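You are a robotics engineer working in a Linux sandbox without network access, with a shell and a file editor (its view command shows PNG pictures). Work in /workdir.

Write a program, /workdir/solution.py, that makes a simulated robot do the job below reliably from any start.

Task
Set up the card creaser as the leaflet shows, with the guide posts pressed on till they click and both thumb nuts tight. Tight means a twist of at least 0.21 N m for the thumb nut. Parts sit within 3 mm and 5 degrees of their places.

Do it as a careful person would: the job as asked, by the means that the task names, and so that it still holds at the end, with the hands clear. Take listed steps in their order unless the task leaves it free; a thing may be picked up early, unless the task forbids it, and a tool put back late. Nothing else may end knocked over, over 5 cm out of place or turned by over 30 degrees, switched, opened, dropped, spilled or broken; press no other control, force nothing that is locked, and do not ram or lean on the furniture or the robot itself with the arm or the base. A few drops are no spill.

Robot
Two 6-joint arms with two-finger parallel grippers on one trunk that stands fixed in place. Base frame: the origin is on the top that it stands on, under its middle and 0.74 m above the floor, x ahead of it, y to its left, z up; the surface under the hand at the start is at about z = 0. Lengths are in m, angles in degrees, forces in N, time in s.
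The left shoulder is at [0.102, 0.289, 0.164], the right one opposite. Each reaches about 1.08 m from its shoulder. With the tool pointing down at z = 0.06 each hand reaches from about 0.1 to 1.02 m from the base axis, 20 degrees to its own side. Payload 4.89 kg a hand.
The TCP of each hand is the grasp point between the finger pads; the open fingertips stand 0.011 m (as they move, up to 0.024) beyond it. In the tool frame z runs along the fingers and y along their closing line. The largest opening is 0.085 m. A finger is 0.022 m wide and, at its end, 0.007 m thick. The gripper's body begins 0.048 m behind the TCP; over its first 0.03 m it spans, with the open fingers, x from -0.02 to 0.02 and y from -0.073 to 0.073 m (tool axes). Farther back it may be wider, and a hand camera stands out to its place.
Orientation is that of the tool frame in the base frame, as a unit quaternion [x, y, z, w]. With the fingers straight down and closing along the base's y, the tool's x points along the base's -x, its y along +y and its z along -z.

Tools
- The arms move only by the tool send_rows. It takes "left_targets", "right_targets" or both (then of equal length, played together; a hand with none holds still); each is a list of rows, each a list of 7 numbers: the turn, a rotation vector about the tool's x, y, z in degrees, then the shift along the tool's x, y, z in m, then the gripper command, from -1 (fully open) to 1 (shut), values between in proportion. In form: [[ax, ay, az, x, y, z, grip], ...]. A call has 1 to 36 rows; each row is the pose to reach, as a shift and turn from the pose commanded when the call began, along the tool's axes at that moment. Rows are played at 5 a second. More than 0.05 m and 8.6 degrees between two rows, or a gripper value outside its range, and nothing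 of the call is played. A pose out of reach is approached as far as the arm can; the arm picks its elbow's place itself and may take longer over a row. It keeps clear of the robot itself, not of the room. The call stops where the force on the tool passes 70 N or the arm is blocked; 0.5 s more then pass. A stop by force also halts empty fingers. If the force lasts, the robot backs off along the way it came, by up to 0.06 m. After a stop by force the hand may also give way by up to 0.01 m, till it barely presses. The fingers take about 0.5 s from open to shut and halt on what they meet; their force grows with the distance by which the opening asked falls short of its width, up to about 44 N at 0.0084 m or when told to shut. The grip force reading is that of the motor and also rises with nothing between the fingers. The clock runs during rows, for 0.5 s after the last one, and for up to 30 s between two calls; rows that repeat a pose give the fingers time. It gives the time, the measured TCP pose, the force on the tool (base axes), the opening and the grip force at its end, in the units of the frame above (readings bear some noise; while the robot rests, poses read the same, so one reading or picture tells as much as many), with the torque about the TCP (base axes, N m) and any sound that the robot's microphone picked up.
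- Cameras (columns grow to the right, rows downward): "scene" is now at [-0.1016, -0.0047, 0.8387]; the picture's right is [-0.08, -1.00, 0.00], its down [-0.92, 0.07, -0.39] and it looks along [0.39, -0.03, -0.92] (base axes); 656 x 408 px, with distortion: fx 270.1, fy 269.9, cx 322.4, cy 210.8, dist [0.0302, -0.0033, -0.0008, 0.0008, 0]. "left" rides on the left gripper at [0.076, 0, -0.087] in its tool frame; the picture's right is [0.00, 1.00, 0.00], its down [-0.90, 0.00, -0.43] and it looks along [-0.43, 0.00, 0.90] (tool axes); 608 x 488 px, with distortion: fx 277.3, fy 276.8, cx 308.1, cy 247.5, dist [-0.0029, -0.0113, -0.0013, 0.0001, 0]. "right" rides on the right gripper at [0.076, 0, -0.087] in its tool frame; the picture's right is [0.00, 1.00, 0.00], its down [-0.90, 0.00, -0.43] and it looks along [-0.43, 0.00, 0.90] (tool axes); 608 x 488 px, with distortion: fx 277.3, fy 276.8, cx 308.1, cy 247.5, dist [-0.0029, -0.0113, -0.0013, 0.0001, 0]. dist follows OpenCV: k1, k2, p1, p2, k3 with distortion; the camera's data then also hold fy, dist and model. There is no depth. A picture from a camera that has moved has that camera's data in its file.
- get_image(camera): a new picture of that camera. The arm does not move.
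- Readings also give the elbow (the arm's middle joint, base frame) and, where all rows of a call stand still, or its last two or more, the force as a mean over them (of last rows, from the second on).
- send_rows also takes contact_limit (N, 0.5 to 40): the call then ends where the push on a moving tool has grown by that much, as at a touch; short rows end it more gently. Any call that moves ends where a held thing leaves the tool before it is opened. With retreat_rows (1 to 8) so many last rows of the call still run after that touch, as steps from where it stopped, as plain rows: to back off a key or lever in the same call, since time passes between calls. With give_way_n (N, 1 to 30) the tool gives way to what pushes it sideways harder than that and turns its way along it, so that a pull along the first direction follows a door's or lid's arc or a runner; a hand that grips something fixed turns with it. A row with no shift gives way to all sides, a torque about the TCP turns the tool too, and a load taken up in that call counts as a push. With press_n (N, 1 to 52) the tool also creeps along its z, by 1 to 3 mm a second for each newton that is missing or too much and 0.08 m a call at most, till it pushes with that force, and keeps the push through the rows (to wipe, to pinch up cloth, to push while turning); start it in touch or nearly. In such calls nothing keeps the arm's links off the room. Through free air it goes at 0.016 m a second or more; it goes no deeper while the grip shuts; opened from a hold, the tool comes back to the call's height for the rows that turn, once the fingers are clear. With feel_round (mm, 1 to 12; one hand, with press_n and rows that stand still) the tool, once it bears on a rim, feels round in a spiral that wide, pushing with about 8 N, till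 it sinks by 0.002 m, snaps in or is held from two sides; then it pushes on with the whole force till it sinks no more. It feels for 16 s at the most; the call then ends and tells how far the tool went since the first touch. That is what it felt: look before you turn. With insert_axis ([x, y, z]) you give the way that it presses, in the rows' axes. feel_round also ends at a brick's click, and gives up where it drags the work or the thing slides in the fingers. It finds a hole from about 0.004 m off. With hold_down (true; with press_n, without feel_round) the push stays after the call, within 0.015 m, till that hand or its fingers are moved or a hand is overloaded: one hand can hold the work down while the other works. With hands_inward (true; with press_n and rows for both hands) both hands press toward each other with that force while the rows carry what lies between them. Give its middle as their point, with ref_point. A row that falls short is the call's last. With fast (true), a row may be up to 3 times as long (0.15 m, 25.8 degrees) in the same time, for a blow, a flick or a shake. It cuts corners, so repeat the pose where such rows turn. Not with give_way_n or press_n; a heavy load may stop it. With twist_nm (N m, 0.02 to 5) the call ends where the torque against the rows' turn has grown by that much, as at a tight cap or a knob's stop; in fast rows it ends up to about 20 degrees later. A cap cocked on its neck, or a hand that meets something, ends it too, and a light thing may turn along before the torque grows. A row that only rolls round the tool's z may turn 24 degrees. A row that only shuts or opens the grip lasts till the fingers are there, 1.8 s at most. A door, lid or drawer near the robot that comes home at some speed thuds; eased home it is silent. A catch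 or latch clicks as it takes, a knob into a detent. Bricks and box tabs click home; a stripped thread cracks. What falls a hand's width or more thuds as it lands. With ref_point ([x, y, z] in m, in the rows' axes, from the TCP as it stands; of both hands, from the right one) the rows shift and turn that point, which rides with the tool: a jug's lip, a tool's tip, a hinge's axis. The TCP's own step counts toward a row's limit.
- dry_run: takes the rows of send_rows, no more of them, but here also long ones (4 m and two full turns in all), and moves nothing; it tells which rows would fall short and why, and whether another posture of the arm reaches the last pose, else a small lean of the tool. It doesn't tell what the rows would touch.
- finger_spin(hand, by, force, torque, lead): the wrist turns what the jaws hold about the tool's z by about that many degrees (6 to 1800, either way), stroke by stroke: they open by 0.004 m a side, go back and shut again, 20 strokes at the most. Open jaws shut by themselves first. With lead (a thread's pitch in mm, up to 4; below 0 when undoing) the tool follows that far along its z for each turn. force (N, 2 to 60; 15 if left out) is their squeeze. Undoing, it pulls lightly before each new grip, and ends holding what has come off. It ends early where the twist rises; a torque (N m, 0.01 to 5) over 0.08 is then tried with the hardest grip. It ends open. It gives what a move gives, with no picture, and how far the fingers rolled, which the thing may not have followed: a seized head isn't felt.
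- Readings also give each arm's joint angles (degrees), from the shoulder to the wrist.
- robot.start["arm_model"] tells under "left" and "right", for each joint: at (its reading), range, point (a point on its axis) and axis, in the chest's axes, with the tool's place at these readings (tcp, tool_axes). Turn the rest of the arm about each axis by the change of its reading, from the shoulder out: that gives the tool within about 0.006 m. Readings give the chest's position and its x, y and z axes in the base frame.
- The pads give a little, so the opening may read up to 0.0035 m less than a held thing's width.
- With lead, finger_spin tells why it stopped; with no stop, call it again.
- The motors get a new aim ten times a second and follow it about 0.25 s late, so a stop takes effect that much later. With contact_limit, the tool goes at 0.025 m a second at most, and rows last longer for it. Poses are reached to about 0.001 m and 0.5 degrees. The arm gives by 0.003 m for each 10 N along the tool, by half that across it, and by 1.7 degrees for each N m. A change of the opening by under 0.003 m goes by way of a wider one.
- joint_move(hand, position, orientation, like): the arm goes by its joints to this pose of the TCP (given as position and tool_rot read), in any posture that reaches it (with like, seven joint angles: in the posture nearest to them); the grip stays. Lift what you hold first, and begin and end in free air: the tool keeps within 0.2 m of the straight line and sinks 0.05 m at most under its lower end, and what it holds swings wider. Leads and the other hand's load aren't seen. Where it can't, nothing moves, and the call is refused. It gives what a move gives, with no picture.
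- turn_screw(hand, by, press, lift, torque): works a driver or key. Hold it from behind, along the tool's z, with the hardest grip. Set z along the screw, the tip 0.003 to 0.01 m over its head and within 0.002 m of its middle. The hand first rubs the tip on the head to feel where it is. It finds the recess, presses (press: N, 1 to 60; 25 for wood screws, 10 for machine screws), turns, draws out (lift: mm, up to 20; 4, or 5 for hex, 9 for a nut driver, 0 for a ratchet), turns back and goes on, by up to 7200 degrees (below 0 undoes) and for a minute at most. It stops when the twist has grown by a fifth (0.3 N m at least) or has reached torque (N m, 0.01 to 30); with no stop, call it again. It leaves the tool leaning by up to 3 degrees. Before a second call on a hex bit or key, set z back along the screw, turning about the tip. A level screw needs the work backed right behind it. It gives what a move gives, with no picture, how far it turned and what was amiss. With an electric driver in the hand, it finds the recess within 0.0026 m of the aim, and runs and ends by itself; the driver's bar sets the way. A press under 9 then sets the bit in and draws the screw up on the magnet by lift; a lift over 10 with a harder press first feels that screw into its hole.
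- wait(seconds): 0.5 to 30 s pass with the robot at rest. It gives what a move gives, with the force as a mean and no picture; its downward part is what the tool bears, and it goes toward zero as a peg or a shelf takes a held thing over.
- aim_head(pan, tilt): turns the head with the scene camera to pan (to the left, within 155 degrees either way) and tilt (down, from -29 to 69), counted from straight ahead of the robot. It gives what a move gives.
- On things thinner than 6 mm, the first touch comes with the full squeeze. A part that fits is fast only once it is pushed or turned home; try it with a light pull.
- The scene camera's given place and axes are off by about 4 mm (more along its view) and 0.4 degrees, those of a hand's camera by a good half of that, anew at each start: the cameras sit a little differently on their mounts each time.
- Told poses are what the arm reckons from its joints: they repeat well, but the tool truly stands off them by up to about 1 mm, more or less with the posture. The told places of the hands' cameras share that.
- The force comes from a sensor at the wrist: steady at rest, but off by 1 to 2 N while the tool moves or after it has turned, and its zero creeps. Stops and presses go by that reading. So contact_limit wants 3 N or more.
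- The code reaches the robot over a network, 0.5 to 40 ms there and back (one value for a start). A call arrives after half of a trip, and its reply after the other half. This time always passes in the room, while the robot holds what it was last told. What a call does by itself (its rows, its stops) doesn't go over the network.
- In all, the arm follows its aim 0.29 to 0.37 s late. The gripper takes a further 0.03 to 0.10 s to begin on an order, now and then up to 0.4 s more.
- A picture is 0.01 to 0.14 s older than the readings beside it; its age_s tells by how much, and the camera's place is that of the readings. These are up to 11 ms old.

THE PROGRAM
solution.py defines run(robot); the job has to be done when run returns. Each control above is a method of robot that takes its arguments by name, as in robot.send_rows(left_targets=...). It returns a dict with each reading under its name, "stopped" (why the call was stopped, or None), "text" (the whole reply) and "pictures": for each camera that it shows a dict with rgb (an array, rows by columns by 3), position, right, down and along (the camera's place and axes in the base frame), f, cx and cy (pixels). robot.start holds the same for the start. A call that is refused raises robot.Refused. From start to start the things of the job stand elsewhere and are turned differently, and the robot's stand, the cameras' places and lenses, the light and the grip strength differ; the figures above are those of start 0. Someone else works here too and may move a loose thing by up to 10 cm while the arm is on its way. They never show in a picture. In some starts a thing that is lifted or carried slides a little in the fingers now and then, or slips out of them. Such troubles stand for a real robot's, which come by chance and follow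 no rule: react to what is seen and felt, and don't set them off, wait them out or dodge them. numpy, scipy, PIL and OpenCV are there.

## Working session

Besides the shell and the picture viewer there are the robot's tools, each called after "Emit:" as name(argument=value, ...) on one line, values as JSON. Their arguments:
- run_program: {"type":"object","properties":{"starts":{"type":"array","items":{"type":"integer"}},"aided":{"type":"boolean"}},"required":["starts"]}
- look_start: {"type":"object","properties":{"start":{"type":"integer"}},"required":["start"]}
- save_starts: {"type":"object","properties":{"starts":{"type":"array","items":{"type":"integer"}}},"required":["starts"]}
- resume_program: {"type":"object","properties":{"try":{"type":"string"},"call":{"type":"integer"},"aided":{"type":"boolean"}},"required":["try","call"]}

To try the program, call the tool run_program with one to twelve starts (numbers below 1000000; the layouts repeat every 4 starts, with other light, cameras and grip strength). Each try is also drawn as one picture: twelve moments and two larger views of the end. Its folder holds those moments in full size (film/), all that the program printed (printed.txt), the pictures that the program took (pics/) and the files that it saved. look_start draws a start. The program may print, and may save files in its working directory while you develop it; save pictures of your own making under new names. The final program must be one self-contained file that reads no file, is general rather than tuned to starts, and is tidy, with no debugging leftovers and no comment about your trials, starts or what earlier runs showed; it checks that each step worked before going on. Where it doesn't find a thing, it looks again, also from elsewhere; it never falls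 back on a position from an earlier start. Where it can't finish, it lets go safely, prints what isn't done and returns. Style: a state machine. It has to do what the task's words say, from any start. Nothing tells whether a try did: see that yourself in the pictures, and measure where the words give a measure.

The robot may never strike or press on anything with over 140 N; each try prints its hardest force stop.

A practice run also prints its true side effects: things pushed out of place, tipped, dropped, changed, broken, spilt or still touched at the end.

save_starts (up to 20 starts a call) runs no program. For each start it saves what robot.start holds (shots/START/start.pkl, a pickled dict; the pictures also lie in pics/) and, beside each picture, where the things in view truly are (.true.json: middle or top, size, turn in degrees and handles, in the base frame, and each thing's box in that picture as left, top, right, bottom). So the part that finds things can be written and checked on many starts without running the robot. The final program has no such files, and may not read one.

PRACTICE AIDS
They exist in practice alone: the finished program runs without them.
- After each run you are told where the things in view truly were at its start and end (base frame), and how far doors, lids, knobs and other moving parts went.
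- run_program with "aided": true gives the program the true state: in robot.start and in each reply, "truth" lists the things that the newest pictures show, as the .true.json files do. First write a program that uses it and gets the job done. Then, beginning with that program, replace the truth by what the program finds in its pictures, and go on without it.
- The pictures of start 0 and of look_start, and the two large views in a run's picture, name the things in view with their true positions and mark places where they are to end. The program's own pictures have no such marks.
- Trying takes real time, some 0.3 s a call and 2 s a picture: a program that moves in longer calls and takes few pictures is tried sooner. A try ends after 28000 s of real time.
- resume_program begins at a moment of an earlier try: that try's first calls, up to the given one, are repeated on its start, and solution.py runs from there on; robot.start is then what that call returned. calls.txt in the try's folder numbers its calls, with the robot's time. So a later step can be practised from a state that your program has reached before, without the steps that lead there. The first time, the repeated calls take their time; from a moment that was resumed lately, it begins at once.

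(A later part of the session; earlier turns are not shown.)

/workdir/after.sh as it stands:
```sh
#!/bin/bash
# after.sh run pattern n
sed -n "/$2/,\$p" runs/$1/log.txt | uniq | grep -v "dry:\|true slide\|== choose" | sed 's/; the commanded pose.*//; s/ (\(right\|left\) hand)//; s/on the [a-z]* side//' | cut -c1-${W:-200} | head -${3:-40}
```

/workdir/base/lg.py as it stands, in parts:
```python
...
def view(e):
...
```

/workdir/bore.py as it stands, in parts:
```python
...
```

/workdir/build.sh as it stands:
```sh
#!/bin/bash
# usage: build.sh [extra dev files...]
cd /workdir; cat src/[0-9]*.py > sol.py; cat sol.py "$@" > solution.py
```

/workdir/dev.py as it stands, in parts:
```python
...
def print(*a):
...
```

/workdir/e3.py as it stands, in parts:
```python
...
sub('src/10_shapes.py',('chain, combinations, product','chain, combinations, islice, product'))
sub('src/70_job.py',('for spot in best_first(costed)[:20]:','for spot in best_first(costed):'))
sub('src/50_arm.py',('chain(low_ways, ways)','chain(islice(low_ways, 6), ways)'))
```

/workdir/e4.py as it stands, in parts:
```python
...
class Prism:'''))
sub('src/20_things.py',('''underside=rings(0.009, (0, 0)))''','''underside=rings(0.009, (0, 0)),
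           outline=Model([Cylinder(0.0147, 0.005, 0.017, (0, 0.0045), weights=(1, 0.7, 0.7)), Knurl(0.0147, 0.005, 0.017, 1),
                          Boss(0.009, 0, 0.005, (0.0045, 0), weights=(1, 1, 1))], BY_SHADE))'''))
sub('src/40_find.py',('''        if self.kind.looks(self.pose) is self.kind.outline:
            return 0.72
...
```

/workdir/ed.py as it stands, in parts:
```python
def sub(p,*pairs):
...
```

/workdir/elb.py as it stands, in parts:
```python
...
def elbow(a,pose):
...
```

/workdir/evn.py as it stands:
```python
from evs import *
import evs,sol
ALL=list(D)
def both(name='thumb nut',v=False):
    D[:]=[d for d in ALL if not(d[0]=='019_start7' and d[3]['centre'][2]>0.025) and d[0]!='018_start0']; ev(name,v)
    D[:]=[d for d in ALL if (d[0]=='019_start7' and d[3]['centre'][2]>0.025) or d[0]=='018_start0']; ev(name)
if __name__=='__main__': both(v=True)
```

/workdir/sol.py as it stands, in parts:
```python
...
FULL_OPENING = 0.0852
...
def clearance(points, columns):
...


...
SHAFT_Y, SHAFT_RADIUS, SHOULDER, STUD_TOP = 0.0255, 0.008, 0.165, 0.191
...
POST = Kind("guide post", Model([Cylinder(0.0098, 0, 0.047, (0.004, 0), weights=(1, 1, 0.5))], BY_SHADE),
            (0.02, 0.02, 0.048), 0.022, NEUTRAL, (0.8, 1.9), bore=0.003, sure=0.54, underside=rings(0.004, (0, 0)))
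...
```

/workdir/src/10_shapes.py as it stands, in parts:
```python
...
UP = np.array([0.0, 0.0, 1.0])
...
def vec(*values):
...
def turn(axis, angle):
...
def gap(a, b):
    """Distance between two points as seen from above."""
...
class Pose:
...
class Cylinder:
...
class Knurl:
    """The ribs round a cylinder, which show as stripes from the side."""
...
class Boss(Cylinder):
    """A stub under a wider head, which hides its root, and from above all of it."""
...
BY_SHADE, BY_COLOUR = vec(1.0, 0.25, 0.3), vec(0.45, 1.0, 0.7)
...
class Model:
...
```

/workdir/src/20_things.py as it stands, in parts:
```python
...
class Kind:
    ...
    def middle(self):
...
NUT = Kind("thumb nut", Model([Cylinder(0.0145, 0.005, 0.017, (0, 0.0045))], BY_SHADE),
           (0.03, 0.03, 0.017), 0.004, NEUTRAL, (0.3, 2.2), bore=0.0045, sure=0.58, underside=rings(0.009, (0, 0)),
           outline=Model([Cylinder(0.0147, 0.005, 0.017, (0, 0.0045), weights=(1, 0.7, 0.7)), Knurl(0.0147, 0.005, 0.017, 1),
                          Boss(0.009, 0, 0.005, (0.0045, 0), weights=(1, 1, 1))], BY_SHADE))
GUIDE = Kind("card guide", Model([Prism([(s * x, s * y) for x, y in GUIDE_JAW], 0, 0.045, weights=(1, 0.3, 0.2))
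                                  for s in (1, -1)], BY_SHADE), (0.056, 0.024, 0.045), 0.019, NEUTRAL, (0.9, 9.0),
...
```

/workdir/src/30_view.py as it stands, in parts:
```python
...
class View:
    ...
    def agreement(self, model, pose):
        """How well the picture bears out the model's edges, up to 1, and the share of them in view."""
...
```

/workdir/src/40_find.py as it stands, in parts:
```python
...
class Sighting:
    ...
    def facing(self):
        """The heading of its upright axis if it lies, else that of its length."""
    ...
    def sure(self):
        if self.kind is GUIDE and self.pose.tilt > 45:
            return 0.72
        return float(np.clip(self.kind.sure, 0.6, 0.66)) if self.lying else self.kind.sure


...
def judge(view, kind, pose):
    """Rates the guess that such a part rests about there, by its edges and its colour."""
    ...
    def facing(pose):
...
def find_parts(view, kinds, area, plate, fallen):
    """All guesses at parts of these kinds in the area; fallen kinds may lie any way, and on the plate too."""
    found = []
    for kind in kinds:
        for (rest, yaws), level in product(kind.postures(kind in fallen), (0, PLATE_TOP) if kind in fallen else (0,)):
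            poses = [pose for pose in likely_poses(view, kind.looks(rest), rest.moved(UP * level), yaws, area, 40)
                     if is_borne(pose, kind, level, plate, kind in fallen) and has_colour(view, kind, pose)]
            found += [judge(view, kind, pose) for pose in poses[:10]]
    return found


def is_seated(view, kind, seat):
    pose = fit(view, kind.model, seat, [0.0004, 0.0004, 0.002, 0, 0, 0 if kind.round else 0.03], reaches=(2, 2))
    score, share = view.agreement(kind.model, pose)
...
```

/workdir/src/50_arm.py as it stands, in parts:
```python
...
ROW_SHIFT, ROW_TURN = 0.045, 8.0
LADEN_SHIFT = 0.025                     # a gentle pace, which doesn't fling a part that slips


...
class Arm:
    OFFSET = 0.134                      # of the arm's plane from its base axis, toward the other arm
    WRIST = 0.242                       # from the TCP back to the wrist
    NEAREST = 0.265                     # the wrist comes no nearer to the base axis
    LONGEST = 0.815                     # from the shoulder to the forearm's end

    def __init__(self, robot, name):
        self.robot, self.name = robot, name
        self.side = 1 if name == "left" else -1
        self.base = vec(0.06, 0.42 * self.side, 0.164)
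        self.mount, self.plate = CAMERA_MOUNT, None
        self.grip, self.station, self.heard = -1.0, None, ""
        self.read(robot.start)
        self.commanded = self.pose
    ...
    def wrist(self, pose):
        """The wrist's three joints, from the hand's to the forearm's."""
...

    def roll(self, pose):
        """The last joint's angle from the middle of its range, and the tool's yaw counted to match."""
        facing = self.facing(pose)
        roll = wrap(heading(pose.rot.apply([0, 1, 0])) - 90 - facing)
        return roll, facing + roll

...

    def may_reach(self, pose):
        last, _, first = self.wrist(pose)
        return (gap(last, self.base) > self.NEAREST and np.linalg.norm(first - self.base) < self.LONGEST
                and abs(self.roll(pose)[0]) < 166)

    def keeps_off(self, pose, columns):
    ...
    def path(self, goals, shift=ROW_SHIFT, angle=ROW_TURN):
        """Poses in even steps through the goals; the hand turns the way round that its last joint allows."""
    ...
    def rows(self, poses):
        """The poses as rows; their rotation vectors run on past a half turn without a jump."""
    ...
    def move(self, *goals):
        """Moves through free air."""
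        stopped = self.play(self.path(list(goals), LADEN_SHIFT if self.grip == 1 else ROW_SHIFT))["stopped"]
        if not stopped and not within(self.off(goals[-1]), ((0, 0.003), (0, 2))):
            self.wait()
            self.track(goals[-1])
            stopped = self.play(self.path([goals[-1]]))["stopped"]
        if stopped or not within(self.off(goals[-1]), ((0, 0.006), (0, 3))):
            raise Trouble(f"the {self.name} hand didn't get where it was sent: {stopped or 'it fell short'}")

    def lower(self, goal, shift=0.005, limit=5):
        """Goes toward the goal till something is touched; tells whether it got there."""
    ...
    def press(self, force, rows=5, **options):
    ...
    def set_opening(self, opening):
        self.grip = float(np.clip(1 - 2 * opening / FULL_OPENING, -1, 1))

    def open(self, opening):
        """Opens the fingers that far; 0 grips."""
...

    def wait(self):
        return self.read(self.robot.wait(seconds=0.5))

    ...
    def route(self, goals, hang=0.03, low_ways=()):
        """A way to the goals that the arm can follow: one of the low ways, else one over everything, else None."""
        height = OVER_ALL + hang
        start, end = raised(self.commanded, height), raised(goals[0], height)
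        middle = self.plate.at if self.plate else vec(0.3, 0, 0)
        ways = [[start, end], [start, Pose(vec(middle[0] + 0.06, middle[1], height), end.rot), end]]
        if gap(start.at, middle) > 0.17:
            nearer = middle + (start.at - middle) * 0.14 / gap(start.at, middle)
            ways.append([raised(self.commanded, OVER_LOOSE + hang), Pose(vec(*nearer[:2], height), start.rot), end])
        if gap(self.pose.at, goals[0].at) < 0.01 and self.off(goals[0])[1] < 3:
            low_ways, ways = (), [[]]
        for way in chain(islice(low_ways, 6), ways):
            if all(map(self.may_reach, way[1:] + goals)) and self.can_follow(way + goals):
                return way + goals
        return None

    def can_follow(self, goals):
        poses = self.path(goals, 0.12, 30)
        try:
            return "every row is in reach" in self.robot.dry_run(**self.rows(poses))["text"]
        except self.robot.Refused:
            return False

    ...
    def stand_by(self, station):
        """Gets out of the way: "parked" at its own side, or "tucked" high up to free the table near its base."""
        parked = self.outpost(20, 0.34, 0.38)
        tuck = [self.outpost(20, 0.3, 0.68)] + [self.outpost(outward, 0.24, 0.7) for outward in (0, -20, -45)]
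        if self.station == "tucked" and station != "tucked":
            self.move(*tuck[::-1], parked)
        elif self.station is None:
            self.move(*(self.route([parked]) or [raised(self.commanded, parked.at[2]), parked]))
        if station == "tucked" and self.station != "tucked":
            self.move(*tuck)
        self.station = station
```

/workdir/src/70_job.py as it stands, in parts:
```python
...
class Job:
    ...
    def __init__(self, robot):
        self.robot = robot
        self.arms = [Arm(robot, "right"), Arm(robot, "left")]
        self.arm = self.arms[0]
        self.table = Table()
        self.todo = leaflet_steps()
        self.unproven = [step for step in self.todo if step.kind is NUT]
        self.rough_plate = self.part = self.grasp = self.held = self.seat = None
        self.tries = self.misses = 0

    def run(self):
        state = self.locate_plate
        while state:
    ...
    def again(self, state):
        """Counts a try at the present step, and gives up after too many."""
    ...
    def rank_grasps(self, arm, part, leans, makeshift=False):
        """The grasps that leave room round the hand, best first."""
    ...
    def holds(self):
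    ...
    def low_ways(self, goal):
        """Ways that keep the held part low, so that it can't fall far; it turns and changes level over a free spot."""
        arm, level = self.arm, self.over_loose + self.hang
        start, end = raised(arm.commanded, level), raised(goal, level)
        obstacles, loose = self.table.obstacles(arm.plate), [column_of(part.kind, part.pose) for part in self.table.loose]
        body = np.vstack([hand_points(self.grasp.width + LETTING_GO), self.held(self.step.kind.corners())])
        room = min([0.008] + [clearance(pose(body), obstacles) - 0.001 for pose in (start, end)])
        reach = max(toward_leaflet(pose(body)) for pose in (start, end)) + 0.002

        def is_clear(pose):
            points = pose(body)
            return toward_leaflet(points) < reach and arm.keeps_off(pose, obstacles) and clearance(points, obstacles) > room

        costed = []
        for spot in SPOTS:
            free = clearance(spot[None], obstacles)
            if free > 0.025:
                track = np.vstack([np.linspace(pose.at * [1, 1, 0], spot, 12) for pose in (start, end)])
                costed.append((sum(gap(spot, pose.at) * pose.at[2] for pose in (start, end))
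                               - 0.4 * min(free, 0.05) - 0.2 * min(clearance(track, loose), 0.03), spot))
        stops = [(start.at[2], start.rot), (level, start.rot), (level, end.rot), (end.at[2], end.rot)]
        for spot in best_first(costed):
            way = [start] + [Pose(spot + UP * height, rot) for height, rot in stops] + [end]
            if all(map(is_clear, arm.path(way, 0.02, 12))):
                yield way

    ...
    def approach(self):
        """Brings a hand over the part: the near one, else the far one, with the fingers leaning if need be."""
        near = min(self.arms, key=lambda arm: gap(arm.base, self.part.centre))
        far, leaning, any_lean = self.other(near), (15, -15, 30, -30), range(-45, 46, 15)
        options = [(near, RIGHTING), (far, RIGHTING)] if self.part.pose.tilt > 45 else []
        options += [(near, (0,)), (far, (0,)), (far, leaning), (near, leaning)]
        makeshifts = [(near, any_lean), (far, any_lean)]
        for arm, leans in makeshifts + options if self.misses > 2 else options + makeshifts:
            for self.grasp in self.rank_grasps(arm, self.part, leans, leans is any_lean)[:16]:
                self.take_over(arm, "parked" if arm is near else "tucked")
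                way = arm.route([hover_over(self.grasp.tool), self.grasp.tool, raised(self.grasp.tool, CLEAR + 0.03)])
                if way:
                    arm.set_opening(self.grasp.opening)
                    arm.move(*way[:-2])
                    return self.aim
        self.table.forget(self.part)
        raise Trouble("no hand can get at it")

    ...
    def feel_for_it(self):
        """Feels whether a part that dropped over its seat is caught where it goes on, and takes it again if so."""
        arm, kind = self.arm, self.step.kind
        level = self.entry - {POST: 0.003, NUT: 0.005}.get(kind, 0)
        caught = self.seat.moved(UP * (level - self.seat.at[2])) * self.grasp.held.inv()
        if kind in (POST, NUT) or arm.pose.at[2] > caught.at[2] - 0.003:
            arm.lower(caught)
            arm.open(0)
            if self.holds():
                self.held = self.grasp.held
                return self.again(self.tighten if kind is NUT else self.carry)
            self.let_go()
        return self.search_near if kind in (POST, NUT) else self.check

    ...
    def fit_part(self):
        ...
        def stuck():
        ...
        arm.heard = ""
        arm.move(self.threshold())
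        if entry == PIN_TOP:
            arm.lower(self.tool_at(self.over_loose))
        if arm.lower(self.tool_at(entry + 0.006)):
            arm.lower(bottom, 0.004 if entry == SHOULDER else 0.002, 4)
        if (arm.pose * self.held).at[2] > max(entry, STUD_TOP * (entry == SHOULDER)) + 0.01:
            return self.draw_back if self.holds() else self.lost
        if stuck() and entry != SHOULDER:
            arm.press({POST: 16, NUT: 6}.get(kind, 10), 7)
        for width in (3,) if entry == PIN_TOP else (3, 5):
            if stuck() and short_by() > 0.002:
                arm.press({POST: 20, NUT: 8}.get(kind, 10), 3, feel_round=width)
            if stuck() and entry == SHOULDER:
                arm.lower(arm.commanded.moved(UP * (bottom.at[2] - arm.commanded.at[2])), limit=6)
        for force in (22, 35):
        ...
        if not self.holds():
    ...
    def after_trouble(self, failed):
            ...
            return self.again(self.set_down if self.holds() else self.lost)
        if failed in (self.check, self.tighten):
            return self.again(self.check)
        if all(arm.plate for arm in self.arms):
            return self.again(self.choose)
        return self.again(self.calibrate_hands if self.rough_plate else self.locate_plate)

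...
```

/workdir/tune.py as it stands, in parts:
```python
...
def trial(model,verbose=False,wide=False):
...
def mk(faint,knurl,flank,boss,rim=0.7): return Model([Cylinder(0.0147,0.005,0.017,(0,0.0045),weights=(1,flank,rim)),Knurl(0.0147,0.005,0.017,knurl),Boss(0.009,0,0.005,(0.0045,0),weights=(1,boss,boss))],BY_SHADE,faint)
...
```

```bash
cd /workdir && ./build.sh && cat > t5.py <<'E'
from tune import *
for p in [(0.015,.5,.7,1),(0.03,.5,.7,1),(0.03,.5,1.5,1.5)]: print(p,trial(mk(*p),wide=True),flush=True)
E
time python3 t5.py; time python3 bore.py | cut -c1-900
```

```text
(0.015, 0.5, 0.7, 1)  far good 34/45 end 6 score 0.45/0.47 lat 3.1 | near good 21/26 end 5 score 0.37/0.48 lat 2.6 | bad [0.28 0.29 0.48] phantom [0.32 0.32 0.33]
(0.03, 0.5, 0.7, 1)  far good 33/45 end 9 score 0.38/0.42 lat 3.6 | near good 20/26 end 4 score 0.30/0.44 lat 2.8 | bad [0.22 0.39 0.42] phantom [0.32 0.34 0.34]
(0.03, 0.5, 1.5, 1.5)  far good 36/45 end 9 score 0.38/0.42 lat 3.7 | near good 21/26 end 5 score 0.33/0.43 lat 4.1 | bad [0.19 0.24 0.41] phantom [0.28 0.28 0.3 ]
('lying on', 90, False) [(0.5, 4, -137), (0.43, 6, 47), (0.43, 5, -130), (0.5, 7, 48), (0.44, 13, 33), (0.46, 6, -130), (0.38, 7, -128), (0.62, 2, 48), (0.47, 3, 53), (0.46, 3, 48), (0.72, 2, 0), (0.46, 5, 179), (0.56, 5, -179), (0.6, 2, 0), (0.47, 7, -177), (0.65, 3, -1), (0.56, 6, 179), (0.66, 6, -177), (0.48, 5, 178), (0.71, 5, 174), (0.61, 5, 175), (0.53, 6, -114), (0.45, 1, 52), (0.47, 6, 63), (0.45, 7, 69), (0.6, 4, -121), (0.32, 6, -109), (0.46, 4, -120), (0.57, 5, -119), (0.39, 5, 60), (0.42, 7, -121), (0.3, 3, 44), (0.56, 7, -121), (0.38, 6, -114), (0.63, 5, -116), (0.61, 4, -122), (0.37, 7, 129), (0.4, 7, 118), (0.59, 4, 121), (0.49, 5, 121), (0.46, 4, 125), (0.49, 4, 117), (0.54, 3, 117), (0.54, 6, 126),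 (0.44, 7, 129), (0.33, 5, -84), (0.66, 6, 121), (0.35, 7, 115), (0.43, 7, 119), (0.42, 3, -59), (0.65, 4, 124), (0.41, 6, 149), (0.32, 9, 141), (0.43, 7, 154), (0.43, 4, 152),
('lying on', 90, True) [(0.6, 6, -133), (0.57, 6, -134), (0.5, 5, -139), (0.46, 7, 39), (0.61, 6, -138), (0.34, 6, 44), (0.38, 6, -142)]
('lying on', 180, False) [0.37]
('lying on', 180, True) [0.36]
('standing on', 0, False) [(0.91, 0.98), (0.94, 0.98), (0.96, 0.99), (0.9, 0.96), (0.94, 0.97), (0.93, 0.99), (0.96, 0.99), (0.85, 0.99), (0.97, 0.99), (0.99, 0.98), (0.88, 0.94), (0.93, 0.98), (0.97, 0.96), (0.89, 0.97)]
('standing on', 90, False) [(0.69, 0.89), (0.63, 0.95), (0.57, 0.44), (0.51, 0.29), (0.54, -0.06), (0.59, 0.51), (0.56, 0.51), (0.52, 0.44), (0.53, 0.4), (0.63, 0.39), (0.53, 0.04), (0.56, 0.42), (0.59, 0.49), (0.58, 0.5), (0.59, 0.34), (0.63, 0.82), (0.55, 0.38), (0.7, 0.67), (0.62, 0.47), (0.56, 0.38), (0.56, 0.19), (0.51, 0.93), (0.62, 0.33), (0.61, 0.49), (0.62, 0.46), (0.57, 0.96), (0.55, 0.18), (0.51, 0.18), (0.52, 0.6), (0.52, 0.3), (0.6, 0.31), (0.6, 0.26), (0.53, 0.47), (0.53, 0.37), (0.51, 0.23), (0.6, 0.4), (0.57, 0.44), (0.53, 0.61), (0.52, 0.17), (0.51, 0.41), (0.55, 0.45), (0.6, 0.49), (0.6, 0.05), (0.57, 0.23), (0.51, 0.69), (0.5, 0.56), (0.68, 0.65), (0.53, 0.5), (0.53, 0.51), (0.61, 0.6), (0.55, 0.27), (0.57, 0.36), (0.7, 0.76), (0.51, 0.48)]
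('standing on', 90, True) [(0.52, 0.55), (0.52, 0.64)]
('standing on', 180, False) [(0.96, 0.98), (0.98, 0.99), (0.88, 0.97), (0.78, 0.87), (0.64, 0.9), (0.98, 0.98), (0.63, 0.92), (0.92, 0.98), (0.52, 0.97), (0.61, 0.87)]
('standing on', 180, True) [(0.75, 0.82), (0.5, 0.45), (0.56, 0.36)]
real	2m0.159s
user	2m19.190s
sys	0m1.338s

real	0m26.847s
user	0m26.600s
sys	0m0.344s
```

```bash
cd /workdir && cat > p2.py <<'E'
from ed import *
sub('src/20_things.py',
("""           outline=Model([Cylinder(0.0147, 0.005, 0.017, (0, 0.0045), weights=(1, 0.7, 0.7)), Knurl(0.0147, 0.005, 0.017, 1),
                          Boss(0.009, 0, 0.005, (0.0045, 0), weights=(1, 1, 1))], BY_SHADE))
""","""           outline=Model([Cylinder(0.0147, 0.005, 0.017, (0, 0.0045), weights=(1, 0.7, 0.7)), Knurl(0.0147, 0.005, 0.017, 0.5),
                          Boss(0.009, 0, 0.005, (0.0045, 0), weights=(1, 1, 1))], BY_SHADE, 0.015))
NUT_BORE = Model([Cylinder(NUT.bore, 0, NUT.height, weights=(1, 0, 0))], BY_SHADE)
"""))
sub('src/40_find.py',
("""        return float(np.clip(self.kind.sure, 0.6, 0.66)) if self.lying else self.kind.sure
""","""        if self.lying:
            return 0.38 if self.kind is NUT else float(np.clip(self.kind.sure, 0.6, 0.66))
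        return self.kind.sure
"""),
("""            found += [judge(view, kind, pose) for pose in poses[:10]]
    return found
""","""            found += [judge(view, kind, pose) for pose in poses[:10]]
    for part in found:
        if part.kind is NUT and NUT in fallen and not part.lying:       # on its rim it looks much alike, but for the bore
            part.score = min(part.score, view.agreement(NUT_BORE, part.pose)[0] - 0.15)
    return found
"""))
sub('src/50_arm.py',
("""    LONGEST = 0.815                     # from the shoulder to the forearm's end
""","""    UPPER, FORE = 0.425, 0.392          # from the shoulder to the elbow, and on to the forearm's end
    SIDEWAYS = {"left": 0.59, "right": 0.68}    # the joints stay this near the middle, to keep off the walls
"""),
("""    def roll(self, pose):""","""    def elbow(self, pose):
        ahead, out = turn("z", self.facing(pose)).apply([1, 0, 0]), self.wrist(pose)[2] - self.base
        span = np.linalg.norm(out)
        bend = np.arccos(np.clip((self.UPPER ** 2 + span ** 2 - self.FORE ** 2) / (2 * self.UPPER * span), -1, 1))
        rise = np.arctan2(out[2], out @ ahead) + bend
        return self.base + self.UPPER * (np.cos(rise) * ahead + np.sin(rise) * UP)

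    def roll(self, pose):"""),
("""    def may_reach(self, pose):
        last, _, first = self.wrist(pose)
        return (gap(last, self.base) > self.NEAREST and np.linalg.norm(first - self.base) < self.LONGEST
                and abs(self.roll(pose)[0]) < 166)
""","""    def has_room(self, pose):
        return max(self.side * joint[1] for joint in (self.elbow(pose), self.wrist(pose)[2])) < self.SIDEWAYS[self.name]

    def may_reach(self, pose):
        last, _, first = self.wrist(pose)
        return (gap(last, self.base) > self.NEAREST and np.linalg.norm(first - self.base) < self.UPPER + self.FORE - 0.002
                and abs(self.roll(pose)[0]) < 166 and self.has_room(pose))
"""),
("""        ways = [[start, end], [start, Pose(vec(middle[0] + 0.06, middle[1], height), end.rot), end]]
""","""        hub = vec(middle[0] + 0.06, middle[1], height)
        ways = [[start, end], [start, Pose(hub, end.rot), end], [start, Pose(hub, start.rot), Pose(hub, end.rot), end]]
"""),
("""        poses = self.path(goals, 0.12, 30)
        try:
            return "every row is in reach" in self.robot.dry_run(**self.rows(poses))["text"]
""","""        poses = self.path(goals, 0.12, 30)
        try:
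            return all(map(self.has_room, poses)) and "every row is in reach" in self.robot.dry_run(**self.rows(poses))["text"]
"""),
("for outward in (0, -20, -45)]","for outward in (0, -20, -45, -70, -95)]"))
sub('src/70_job.py',
("""        self.tries = self.misses = 0

    def run""","""        self.tries = self.misses = 0
        self.barred = set()             # the arms and leans with which a hand was stopped on its way to the part

    def run"""),
("""        for arm, leans in makeshifts + options if self.misses > 2 else options + makeshifts:
            for self.grasp in self.rank_grasps(arm, self.part, leans, leans is any_lean)[:16]:
""","""        for arm, leans in makeshifts + options if self.misses > 2 else options + makeshifts:
            open_leans = [lean for lean in leans if (arm, lean) not in self.barred]
            for self.grasp in self.rank_grasps(arm, self.part, open_leans, leans is any_lean)[:16]:
"""),
("""        self.misses = 0
        return self.carry""","""        self.misses, self.barred = 0, set()
        return self.carry"""),
("""        if failed in (self.check, self.tighten):
            return self.again(self.check)
""","""        if failed in (self.check, self.tighten):
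            return self.again(self.check)
        if failed in (self.approach, self.pick) and self.arm.reply["stopped"]:
            self.barred.add((self.arm, self.grasp.lean))
"""))
E
python3 p2.py && ./build.sh && time python3 evn.py | cut -c1-260
```

```text
017_start4 96 aim obl 180 miss []
019_start7 105 aim obl 90 as0 [(array([ 9.,  5., -6.]), 0.69)]
021_start3 77 aim obl 180 miss []
021_start3 79 aim obl 90 miss []
021_start3 88 search_near top 90 miss []
021_start3 89 search_near top 90 off [(array([5., 4., 0.]), 0.42)]
021_start3 90 aim top 90 off [(array([4., 4., 0.]), 0.43)]
021_start3 92 search_near top 90 off [(array([-4.,  4.,  0.]), 0.46)]
021_start3 93 aim top 90 off [(array([ 7., -1.,  0.]), 0.5)]
021_start3 95 search_near top 90 off [(array([5., 2., 0.]), 0.5)]
021_start3 96 search_near top 90 off [(array([-1.,  8.,  0.]), 0.46)]
021_start3 97 search_near top 90 off [(array([5., 2., 0.]), 0.49)]
021_start3 98 aim top 90 off [(array([6., 0., 0.]), 0.52)]
021_start3 102 search_near top 90 miss []
021_start3 103 aim obl 90 miss []
021_start3 105 search_near top 90 off [(array([ 5., -4.,  0.]), 0.47)]
021_start3 106 aim obl 90 miss []
021_start3 109 aim top 90 off [(array([ 1., -5.,  0.]), 0.67)]
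021_start3 110 aim obl 90 off [(array([  2., -12.,   0.]), 0.44)]
021_start3 114 search_near top 90 off [(array([5., 0., 0.]), 0.58)]
021_start3 116 aim obl 90 miss []
021_start3 118 search_near top 90 off [(array([ 6., -2.,  0.]), 0.5)]
021_start3 119 aim top 90 off [(array([ 5., -5.,  0.]), 0.57)]
021_start3 121 search_near top 90 off [(array([5., 0., 0.]), 0.63)]
021_start3 122 aim obl 90 miss []
021_start46 73 search_near top 180 as0 [(array([ 0., -1., -0.]), 0.61)]
023_start0 10 search_near top 90 off [(array([-2.,  6., -0.]), 0.5)]
023_start0 12 search_near top 90 off [(array([ 5., -3.,  0.]), 0.43)]
023_start0 13 search_near top 90 off [(array([ 5., -3.,  0.]), 0.5)]
023_start0 14 search_near top 90 off [(array([3., 3., 0.]), 0.53)]
023_start0 15 search_near top 90 miss []
023_start0 16 search_near top 90 as0 [(array([ 5.,  4., -6.]), 0.59)]
023_start0 17 search_near top 90 off [(array([4., 3., 0.]), 0.54)]
023_start0 19 search_near top 90 off [(array([ 5., -3.,  0.]), 0.41)]
023_start0 20 search_near top 90 miss []
023_start0 21 search_near top 90 miss []
023_start0 22 search_near top 90 off [(array([8., 0., 0.]), 0.48)]
023_start0 23 search_near top 90 miss []
023_start0 24 search_near top 90 miss []
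023_start0 25 search_near top 90 off [(array([-0.,  5.,  0.]), 0.56)]
023_start2 10 search_near top 90 off [(array([-2., -6.,  0.]), 0.46)]
023_start2 11 search_near top 90 miss []
023_start2 12 search_near top 90 miss []
023_start2 13 search_near top 90 off [(array([ 3., -3.,  0.]), 0.58)]
023_start2 14 search_near top 90 off [(array([-4., -7.,  0.]), 0.45)]
023_start2 16 search_near top 90 off [(array([ 3., -4.,  0.]), 0.5)]
023_start2 17 search_near top 90 off [(array([ 6., -1.,  0.]), 0.43)]
023_start2 18 search_near top 90 off [(array([ 5., -2.,  0.]), 0.49)]
023_start2 19 search_near top 90 off [(array([ 3., -4.,  0.]), 0.47)]
023_start2 20 search_near top 90 miss []
023_start2 21 search_near top 90 off [(array([ 6., -2.,  0.]), 0.6)]
023_start2 22 search_near top 90 miss []
023_start2 23 search_near top 90 miss []
023_start2 25 search_near top 90 off [(array([-2., -6.,  0.]), 0.53)]
023_start6 10 search_near top 90 off [(array([ 4., -2.,  0.]), 0.52)]
023_start6 11 search_near top 90 miss []
023_start6 12 search_near top 90 off [(array([ 5., -1.,  0.]), 0.43)]
023_start6 13 search_near top 90 miss []
023_start6 14 search_near top 90 off [(array([ 4., -3.,  0.]), 0.61)]
023_start6 15 search_near top 90 miss []
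023_start6 16 search_near top 90 off [(array([5., 1., 0.]), 0.44)]
023_start6 17 search_near top 90 off [(array([6., 2., 0.]), 0.38)]
023_start6 18 search_near top 90 off [(array([ 5., -0.,  0.]), 0.47)]
023_start6 19 search_near top 90 off [(array([ 3., -3.,  0.]), 0.46)]
023_start6 20 search_near top 90 miss []
023_start6 21 search_near top 90 off [(array([ 1., -7.,  0.]), 0.53)]
023_start6 22 search_near top 90 as180 [(array([-3., -2., -6.]), 0.61)]
023_start6 23 search_near top 90 miss []
023_start6 25 search_near top 90 off [(array([ 5., -0.,  0.]), 0.44)]
thumb nut (0, 'obl') {'ok': 1}
thumb nut (0, 'top') {'ok': 12}
thumb nut (90, 'obl') {'as0': 1, 'miss': 5, 'off': 1}
thumb nut (90, 'top') {'miss': 17, 'off': 40, 'ok': 12, 'as0': 1, 'as180': 1}
thumb nut (180, 'obl') {'miss': 2, 'ok': 2}
thumb nut (180, 'top') {'ok': 6, 'as0': 1}
{(0, 'ok'): (0.79, 0.83, 0.84), (90, 'as0'): (0.59, 0.64, 0.69), (90, 'as180'): (0.61, 0.61, 0.61), (90, 'off'): (0.38, 0.49, 0.67), (90, 'ok'): (0.4, 0.51, 0.76), (180, 'as0'): (0.61, 0.61, 0.61), (180, 'ok'): (0.63, 0.82, 0.83)}
thumb nut (0, 'top') {'ok': 1}
thumb nut (90, 'obl') {'miss': 15}
thumb nut (90, 'top') {'miss': 29, 'off': 8}
thumb nut (135, 'obl') {'miss': 6}
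thumb nut (135, 'top') {'as180': 1, 'miss': 6}
{(0, 'ok'): (0.83, 0.83, 0.83), (90, 'off'): (0.38, 0.45, 0.55), (135, 'as180'): (0.66, 0.66, 0.66)}
real	0m31.508s
user	0m31.102s
sys	0m0.503s
```

```bash
cd /workdir && cat exp_lie.py ex40.py ex40b.py | cut -c1-220; grep -n "slipped" runs/021_start46/log.txt runs/021_start3/log.txt runs/020_start46/printed.txt; W=170 ./after.sh 021_start46 "slipped out" 14
```

```text
def HOOK(j):
    def choose():
        CUR['state']='setup'; j.todo=j.todo[-1:]; arm=j.arms[0]; rng=np.random.default_rng(int(abs(arm.plate.at[0])*1e7))
        part=min(j.known(),key=lambda p:p.centre[1]); j.part=part
        fake=Sighting(NUT,part.pose,1); j.take_over(arm)
        for yaw in (120,90,150,60,180,30):
            rot=tool_turn(yaw,45); tool=Pose(part.centre+UP*0.006-rot.apply([0,0,fingertip(0.03)-0.003]),rot)
            if clearance(tool(hand_points(0.05)),j.table.obstacles(arm.plate,part))<0.003 or not arm.keeps_off(tool,j.table.obstacles(arm.plate)): continue
            spot=vec(0.42,-0.38,0); way=arm.route([hover_over(tool),tool])
            if way: break
        arm.set_opening(0.05); arm.move(*way[:-1]); arm.lower(tool); arm.open(0); held=arm.pose.inv()*part.pose
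        for yaw in rng.permutation([0,30,-30,-60,60]):
            rest=NUT.resting(tool_turn(yaw,-45)*held.rot).moved(spot); T=rest*held.inv(); way=arm.route([T.moved(UP*0.02),T])
            if way: break
        arm.move(*way[:-1]); arm.lower(T.moved(-UP*0.004),0.003,4); arm.open(0.04); arm.move(hover_over(arm.commanded))
        say('LAID',rest(NUT.middle),heading(rest.rot.apply(UP))); arm.set_opening(FULL_OPENING); CUR['state']='search_near'
        for k in range(16):
            z=0.25 if k<10 else 0.115; b=rng.uniform(-150,150); r=0.11 if k<10 else 0.005
            P=Pose(spot+UP*z+turn('z',b).apply([0.05*(k<10),0,0])+vec(*rng.uniform(-r,r,2),0),tool_turn(b))
            if P.at[0]>0.5: P.at[0]=0.5
            way=arm.route([P])
            if way: arm.move(*way); arm.look()
        return None
    j.choose=choose
from lg import *
import json,glob
def load(f):
    d=json.load(open(f[:-4]+'.json')); d['rgb']=cv2.imread(f)[...,::-1].copy(); return d
if __name__=='__main__':
    fs=sorted(glob.glob('runs/020_start40/pics/*_[lr]*.png'))
    ims=[]
    for f in fs:
        n=int(f.split('/')[-1][:3])
        if n<160: continue
        d=load(f); v=View(d); uv=v.project(vec(0.441,0.008,0.028))[0]
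        print(f[-13:],np.round(d['position'],3),np.round(uv))
        if 0<uv[0]<608 and 0<uv[1]<488:
            im=cv2.copyMakeBorder(d['rgb'][...,::-1],80,80,80,80,0); u,w=uv.astype(int)
            c=cv2.resize(im[w:w+160,u:u+160],None,fx=2,fy=2,interpolation=cv2.INTER_CUBIC); cv2.putText(c,f[-13:],(3,14),0,0.45,(0,0,255),1); ims.append(c)
    sheet(ims,5)
from ex40 import *
def vw(f):
    d=load(f); axes=Rot.from_matrix(np.array([d['right'],d['down'],d['along']]).T); tool=Pose(np.array(d['position']),axes)*CAMERA_MOUNT.inv()
    return d,View(d,tool.at,CAMERA_MOUNT,FULL_OPENING)
if __name__=='__main__':
  plate=Pose(vec(0.245,0.05,0)); ims=[]
  for n in ('278_left','282_left','286_left','291_left','315_right'):
    d,v=vw('runs/020_start40/pics/%s.png'%n); c=vec(0.441,0.008,0.028)
    out=[]
    for rest,yaws in GUIDE.postures(True):
        for p in likely_poses(v,GUIDE.looks(rest),rest,yaws,square(c,0.03),40)[:3]:
            s=judge(v,GUIDE,p); out.append((v.agreement(GUIDE.looks(s.pose),s.pose)[0],s))
    out.sort(key=lambda o:-o[0])
    for a,s in out[:3]: print(n,np.round(v.agreement(GUIDE.looks(s.pose),s.pose),2),'%.2f'%s.score,s.centre,'%.0f'%s.pose.tilt,np.round(tone_of(v,GUIDE,s.pose),2))
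    s=min([o[1] for o in out if o[1].centre[2]>0.027],key=lambda s:gap(s.centre,c))
    im=cv2.resize(d['rgb'][...,::-1],None,fx=4,fy=4,interpolation=cv2.INTER_CUBIC)
    _,uv,nn,w,_=v.trace(GUIDE.looks(s.pose),s.pose)
    for p,ww in zip(uv,w):
        if ww>0: cv2.circle(im,tuple(np.round((p+0.5)*4-0.5).astype(int)),1,(0,0,255) if ww>0.9 else (255,0,0),-1)
    im=cv2.copyMakeBorder(im,200,200,200,200,0); u,w=(v.project(c)[0]*4).astype(int); ims.append(im[w:w+400,u:u+400])
  sheet(ims,3)
runs/021_start46/log.txt:599:>> thumb nut on the amber side: it slipped out of the fingers
runs/021_start3/log.txt:98:>> guide post on the black side: it slipped out of the fingers
runs/021_start3/log.txt:657:>> thumb nut on the amber side: it slipped out of the fingers
runs/021_start3/log.txt:702:>> thumb nut on the amber side: it slipped out of the fingers
runs/021_start3/log.txt:759:>> thumb nut on the amber side: it slipped out of the fingers
runs/021_start3/log.txt:823:>> thumb nut on the black side: it slipped out of the fingers
runs/020_start46/printed.txt:8:ridged wheel on the amber side: it slipped out of the fingers
runs/020_start46/printed.txt:10:ridged wheel on the amber side: it slipped out of the fingers
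runs/020_start46/printed.txt:21:thumb nut on the black side: it slipped out of the fingers
runs/020_start46/printed.txt:22:thumb nut on the black side: it slipped out of the fingers
>> thumb nut : it slipped out of the fingers
  #455 668.7 r 3  [0.163, 0.2082, 0.0688] yaw 105.0 tilt 0.2 F [-0.04, -0.59, -0.28] Tz -0.01 w 0.038 
== search_near thumb nut  2
  #456 670.1 r 4  [0.1631, 0.2083, 0.2453] yaw 105.0 tilt 0.1 F [-0.3, 1.0, 0.0] Tz 0.01 w 0.038 
  #458 671.4 r 3  [0.1195, 0.2898, 0.2501] yaw 104.8 tilt 0.2 F [1.1, -0.1, 0.2] Tz -0.03 w 0.0848 
  #460 pic 73
== approach thumb nut  3
  part [0.0491 0.2585 0.0085] tilt 0 0.61 head 0 proof 0.95
  #558 678.7 r 18  [0.4259, -0.4102, 0.3785] yaw -20.2 tilt 0.3 F [-2.0, -1.6, -1.6] Tz 0.16 w 0.0848 
  #559 683.2 l 19  [0.4274, 0.4083, 0.3801] yaw 19.9 tilt 0.3 F [-2.0, 0.5, 7.2] Tz 0.09 w 0.0853 
  #561 686.1 l 13  [0.1435, 0.2952, 0.2811] yaw 41.5 tilt 22.7 F [-3.2, -1.4, 8.8] Tz 0.03 w 0.0464 ['the left forearm leant on something, up to 461 N', 'hardest press of
>> thumb nut : the left hand didn't get where it was sent: stopped in row 10: the arm was blocked (forearm on something outside)
== approach thumb nut  5
  part [0.0491 0.2585 0.0085] tilt 0 0.61 head 0 proof 0.95
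```

```bash
cd /workdir && cp -r src src_v5 && cat > p2.py <<'E'
from ed import *
sub('src/50_arm.py',
("""LADEN_SHIFT = 0.025                     # a gentle pace, which doesn't fling a part that slips
""","""LADEN_SHIFT = 0.025                     # a gentle pace and a gentle squeeze, which don't fling a part that slips
SQUEEZE = 0.005
"""),
("""        self.grip, self.station, self.heard = -1.0, None, \"\"""","""        self.grip, self.laden, self.station, self.heard = -1.0, False, None, \"\""""),
("LADEN_SHIFT if self.grip == 1 else ROW_SHIFT","LADEN_SHIFT if self.laden else ROW_SHIFT"),
("""        self.grip = float(np.clip(1 - 2 * opening / FULL_OPENING, -1, 1))
""","""        self.grip, self.laden = float(np.clip(1 - 2 * opening / FULL_OPENING, -1, 1)), False
"""),
("""    def wait(self):""","""    def hold(self, width):
        \"\"\"Closes the fingers on a thing of that width, to carry it; 0 grips it as hard as they can.\"\"\"
        self.open(max(width - SQUEEZE, 0))
        self.laden = True

    def wait(self):"""))
sub('src/70_job.py',
("""        arm.open(0)
        if not self.holds():
            print(f"{self.step}: the fingers didn't close on it")""","""        arm.hold(self.grasp.width)
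        if not self.holds():
            print(f"{self.step}: the fingers didn't close on it")"""),
("""            arm.lower(caught)
            arm.open(0)
""","""            arm.lower(caught)
            arm.hold(self.grasp.width)
"""),
("""        if stuck() and entry != SHOULDER:
            arm.press(""","""        if stuck() and entry != SHOULDER:
            if kind is POST:
                arm.hold(0)
            arm.press("""),
("""        arm.open(0)
        self.held = held
""","""        arm.hold(self.grasp.width)
        self.held = held
"""),
("""                               - 0.4 * min(free, 0.05) - 0.2 * min(clearance(track, loose), 0.03), spot))""",
"""                               - 0.4 * min(free, 0.05) - 0.2 * min(clearance(track, loose), 0.03)
                               - 0.2 * min([0.33] + [gap(spot, each.base) for each in self.arms]), spot))"""))
E
python3 p2.py && ./build.sh dev.py && python3 fake3.py | tail -20
```

```text
019_start0 guide:18/0.1s guide:34/0.1s card :23/1.3s red s:17/0.1s red s:28/0.1s groov:21/0.1s ridge:36/0.2s blue :22/0.1s blue :26/0.1s groov:21/0.1s ridge:40/0.2s yello:27/0.1s yello:17/0.1s bridg:25/0.1s thumb:51/0.4s thumb:38/0.2s
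019_start1 guide:17/0.1s guide:23/0.1s card :23/0.9s red s:20/0.1s red s:30/0.1s groov:20/0.1s ridge:36/0.1s blue :25/0.1s blue :43/0.2s groov:21/0.1s ridge:30/0.1s yello:19/0.2s yello:18/0.1s bridg:19/0.1s thumb:44/0.3s thumb:48/0.3s
019_start2 guide:17/0.1s guide:39/0.3s card :23/1.0s red s:18/0.1s red s:25/0.1s groov:19/0.1s ridge:38/0.2s blue :22/0.1s blue :25/0.1s groov:17/0.1s ridge:49/0.3s yello:18/0.1s yello:16/0.1s bridg:21/0.1s thumb:43/0.3s thumb:38/0.2s
019_start3 guide:17/0.1s guide:15/0.1s card :20/1.2s red s:27/0.1s red s:19/0.1s groov:35/0.2s ridge:39/0.2s blue :26/0.1s blue :26/0.1s groov:20/0.1s ridge:33/0.2s yello:18/0.1s yello:16/0.1s bridg:22/0.1s thumb:51/0.4s thumb:36/0.1s
```

Emit:
run_program(starts=[40,46,1,3], aided=true)

```text
start 40: the program ran to its end; ended at 1159 s after 611 calls; force stops 0; side effects: none; picture: runs/024_start40/film.png
truly, at the start (base frame, m): red spacer middle [0.313, 0.21, 0.019], turned -97.0 degrees; ridged wheel middle [0.114, 0.239, 0.007], turned -68.0 degrees; blue spacer middle [0.338, 0.328, 0.034], turned -90.0 degrees; ridged wheel middle [0.276, 0.272, 0.007], turned -84.0 degrees; yellow spacer middle [0.361, 0.061, 0.009], turned -104.0 degrees; red spacer middle [0.084, -0.046, 0.019], turned -122.0 degrees; grooved wheel middle [0.068, -0.119, 0.007], turned -103.0 degrees; blue spacer middle [0.302, -0.308, 0.034], turned -114.0 degrees; grooved wheel middle [0.216, -0.203, 0.007], turned -121.0 degrees; yellow spacer middle [0.295, -0.111, 0.009], turned -122.0 degrees; card guide middle [0.44, 0.125, 0.023], turned -105.0 degrees; bridge bar middle [0.424, -0.14, 0.006], turned -115.0 degrees; guide post middle [0.199, 0.246, 0.024], turned -89.0 degrees; guide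 post middle [0.343, -0.232, 0.024], turned -93.0 degrees; thumb nut middle [0.12, -0.213, 0.009], turned -70.0 degrees; leaflet middle [0.646, -0.035, 0.133], turned -93.0 degrees
truly, at the end (base frame, m): red spacer middle [0.245, 0.075, 0.033], turned -97.0 degrees; ridged wheel middle [0.245, 0.075, 0.14], turned 143.0 degrees; blue spacer middle [0.245, 0.075, 0.099], turned -90.0 degrees; ridged wheel middle [0.245, 0.075, 0.058], turned 143.0 degrees; yellow spacer middle [0.245, 0.075, 0.156], turned -15.0 degrees; grooved wheel middle [0.245, 0.025, 0.14], turned -102.0 degrees; blue spacer middle [0.245, 0.025, 0.099], turned -113.0 degrees; grooved wheel middle [0.245, 0.025, 0.058], turned -126.0 degrees; yellow spacer middle [0.245, 0.025, 0.156], turned -122.0 degrees; card guide middle [0.189, 0.05, 0.037], turned -90.0 degrees; bridge bar middle [0.245, 0.049, 0.172], turned -90.0 degrees; guide post middle [0.301, 0.061, 0.038], turned -49.0 degrees; thumb nut middle [0.245, 0.075, 0.186], turned 60.0 degrees; guide post middle [0.301, 0.039, 0.038], turned 76.0 degrees; thumb nut middle [0.21, 0.011, 0.023], turned 46.0 degrees
thumb nut on the black side: the left hand didn't get where it was sent: stopped in row 33
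thumb nut on the black side: it slipped out of the fingers
thumb nut on the black side: no hand can get at it
thumb nut on the black side: no hand can get at it
thumb nut on the black side: no hand can get at it
thumb nut on the black side: the fingers didn't close on it
thumb nut on the black side: no hand can get at it
thumb nut on the black side: the fingers didn't close on it
not done: thumb nut on the black side

start 46: the program ran to its end; ended at 1181 s after 562 calls; force stops 0; side effects: none; picture: runs/024_start46/film.png
truly, at the start (base frame, m): red spacer middle [0.085, 0.085, 0.019], turned -66.0 degrees; ridged wheel middle [0.176, 0.276, 0.007], turned -90.0 degrees; blue spacer middle [0.37, 0.298, 0.034], turned -90.0 degrees; ridged wheel middle [0.264, 0.291, 0.007], turned -92.0 degrees; yellow spacer middle [0.324, 0.198, 0.009], turned -91.0 degrees; red spacer middle [0.065, -0.058, 0.019], turned -115.0 degrees; grooved wheel middle [0.099, -0.135, 0.007], turned -116.0 degrees; blue spacer middle [0.362, -0.195, 0.034], turned -70.0 degrees; grooved wheel middle [0.32, -0.12, 0.007], turned -102.0 degrees; yellow spacer middle [0.239, -0.096, 0.009], turned -88.0 degrees; card guide middle [0.405, 0.119, 0.023], turned -71.0 degrees; bridge bar middle [0.403, -0.04, 0.006], turned -121.0 degrees; guide post middle [0.201, 0.224, 0.024], turned -78.0 degrees; guide post middle [0.294, -0.236, 0.024], turned -67.0 degrees; thumb nut middle [0.2, -0.24, 0.009], turned -95.0 degrees; leaflet middle [0.636, 0.163, 0.133], turned -93.0 degrees
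truly, at the end (base frame, m): ridged wheel middle [0.245, 0.075, 0.14], turned 45.0 degrees; blue spacer middle [0.245, 0.075, 0.099], turned 45.0 degrees; ridged wheel middle [0.245, 0.075, 0.058], turned 122.0 degrees; yellow spacer middle [0.245, 0.075, 0.156], turned -91.0 degrees; red spacer middle [0.245, 0.025, 0.032], turned -158.0 degrees; grooved wheel middle [0.245, 0.025, 0.058], turned -110.0 degrees; blue spacer middle [0.245, 0.024, 0.099], turned -72.0 degrees; grooved wheel middle [0.245, 0.024, 0.14], turned -102.0 degrees; yellow spacer middle [0.245, 0.025, 0.156], turned -87.0 degrees; card guide middle [0.189, 0.05, 0.037], turned -90.0 degrees; bridge bar middle [0.245, 0.05, 0.172], turned -90.0 degrees; thumb nut middle [0.245, 0.075, 0.186], turned 113.0 degrees; thumb nut middle [0.245, 0.025, 0.186], turned 18.0 degrees; leaflet middle [0.636, 0.163, 0.133], turned -93.0 degrees
blue spacer on the amber side: the left hand didn't get where it was sent: stopped in row 
blue spacer on the amber side: it slipped out of the fingers
the card creaser is set up

start 1: the program ran to its end; ended at 1201 s after 550 calls; force stops 0; side effects: none; picture: runs/024_start1/film.png
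truly, at the start (base frame, m): red spacer middle [0.068, 0.1, 0.019], turned -100.0 degrees; ridged wheel middle [0.104, 0.166, 0.007], turned -80.0 degrees; blue spacer middle [0.381, 0.35, 0.034], turned -64.0 degrees; ridged wheel middle [0.27, 0.277, 0.007], turned -93.0 degrees; yellow spacer middle [0.184, 0.181, 0.009], turned -125.0 degrees; red spacer middle [0.089, -0.028, 0.019], turned -100.0 degrees; grooved wheel middle [0.084, -0.103, 0.007], turned -63.0 degrees; blue spacer middle [0.258, -0.3, 0.034], turned -89.0 degrees; grooved wheel middle [0.352, -0.162, 0.007], turned -90.0 degrees; yellow spacer middle [0.214, -0.148, 0.009], turned -117.0 degrees; card guide middle [0.416, 0.189, 0.023], turned -69.0 degrees; bridge bar middle [0.363, -0.021, 0.006], turned -114.0 degrees; guide post middle [0.321, 0.373, 0.024], turned -60.0 degrees; guide post middle [0.265, -0.199, 0.024], turned -129.0 degrees; thumb nut middle [0.17, -0.295, 0.009], turned -69.0 degrees; leaflet middle [0.599, 0.123, 0.133], turned -77.0 degrees
truly, at the end (base frame, m): red spacer middle [0.245, 0.075, 0.033], turned 154.0 degrees; ridged wheel middle [0.245, 0.075, 0.14], turned 129.0 degrees; blue spacer middle [0.245, 0.075, 0.099], turned -66.0 degrees; ridged wheel middle [0.245, 0.075, 0.058], turned 129.0 degrees; yellow spacer middle [0.245, 0.076, 0.156], turned -125.0 degrees; grooved wheel middle [0.245, 0.025, 0.14], turned -63.0 degrees; blue spacer middle [0.245, 0.025, 0.099], turned 75.0 degrees; grooved wheel middle [0.245, 0.025, 0.058], turned -91.0 degrees; yellow spacer middle [0.245, 0.025, 0.156], turned -116.0 degrees; card guide middle [0.189, 0.05, 0.037], turned -90.0 degrees; bridge bar middle [0.244, 0.05, 0.172], turned -90.0 degrees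; thumb nut middle [0.245, 0.075, 0.186], turned 65.0 degrees; thumb nut middle [0.245, 0.025, 0.186], turned 104.0 degrees; leaflet middle [0.599, 0.123, 0.133], turned -77.0 degrees
the card creaser is set up

start 3: the program ran to its end; ended at 1184 s after 549 calls; force stops 0; side effects: none; picture: runs/024_start3/film.png
truly, at the start (base frame, m): red spacer middle [0.127, 0.088, 0.019], turned -67.0 degrees; ridged wheel middle [0.084, 0.188, 0.007], turned -62.0 degrees; blue spacer middle [0.353, 0.39, 0.034], turned -88.0 degrees; ridged wheel middle [0.2, 0.272, 0.007], turned -118.0 degrees; yellow spacer middle [0.27, 0.175, 0.009], turned -79.0 degrees; red spacer middle [0.116, -0.048, 0.019], turned -86.0 degrees; grooved wheel middle [0.173, -0.207, 0.007], turned -108.0 degrees; blue spacer middle [0.399, -0.277, 0.034], turned -122.0 degrees; grooved wheel middle [0.267, -0.179, 0.007], turned -61.0 degrees; yellow spacer middle [0.283, -0.1, 0.009], turned -75.0 degrees; card guide middle [0.356, 0.157, 0.023], turned -70.0 degrees; bridge bar middle [0.424, -0.034, 0.006], turned -119.0 degrees; guide post middle [0.421, 0.246, 0.024], turned -120.0 degrees; thumb nut middle [0.171, 0.345, 0.009], turned -102.0 degrees; guide post middle [0.35, -0.218, 0.024], turned -93.0 degrees; thumb nut middle [0.106, -0.203, 0.009], turned -104.0 degrees
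truly, at the end (base frame, m): ridged wheel middle [0.245, 0.075, 0.14], turned -168.0 degrees; blue spacer middle [0.245, 0.076, 0.099], turned -46.0 degrees; ridged wheel middle [0.245, 0.075, 0.058], turned 87.0 degrees; yellow spacer middle [0.245, 0.075, 0.156], turned -79.0 degrees; red spacer middle [0.245, 0.025, 0.032], turned -105.0 degrees; grooved wheel middle [0.245, 0.025, 0.058], turned 10.0 degrees; blue spacer middle [0.245, 0.025, 0.099], turned -122.0 degrees; grooved wheel middle [0.245, 0.025, 0.14], turned -57.0 degrees; yellow spacer middle [0.245, 0.025, 0.156], turned -77.0 degrees; card guide middle [0.189, 0.05, 0.037], turned -90.0 degrees; bridge bar middle [0.245, 0.05, 0.172], turned -90.0 degrees; thumb nut middle [0.245, 0.075, 0.186], turned 25.0 degrees; thumb nut middle [0.245, 0.025, 0.186], turned -7.0 degrees
blue spacer on the amber side: the left hand didn't get where it was sent: stopped in row 
blue spacer on the amber side: it slipped out of the fingers
the card creaser is set up
```

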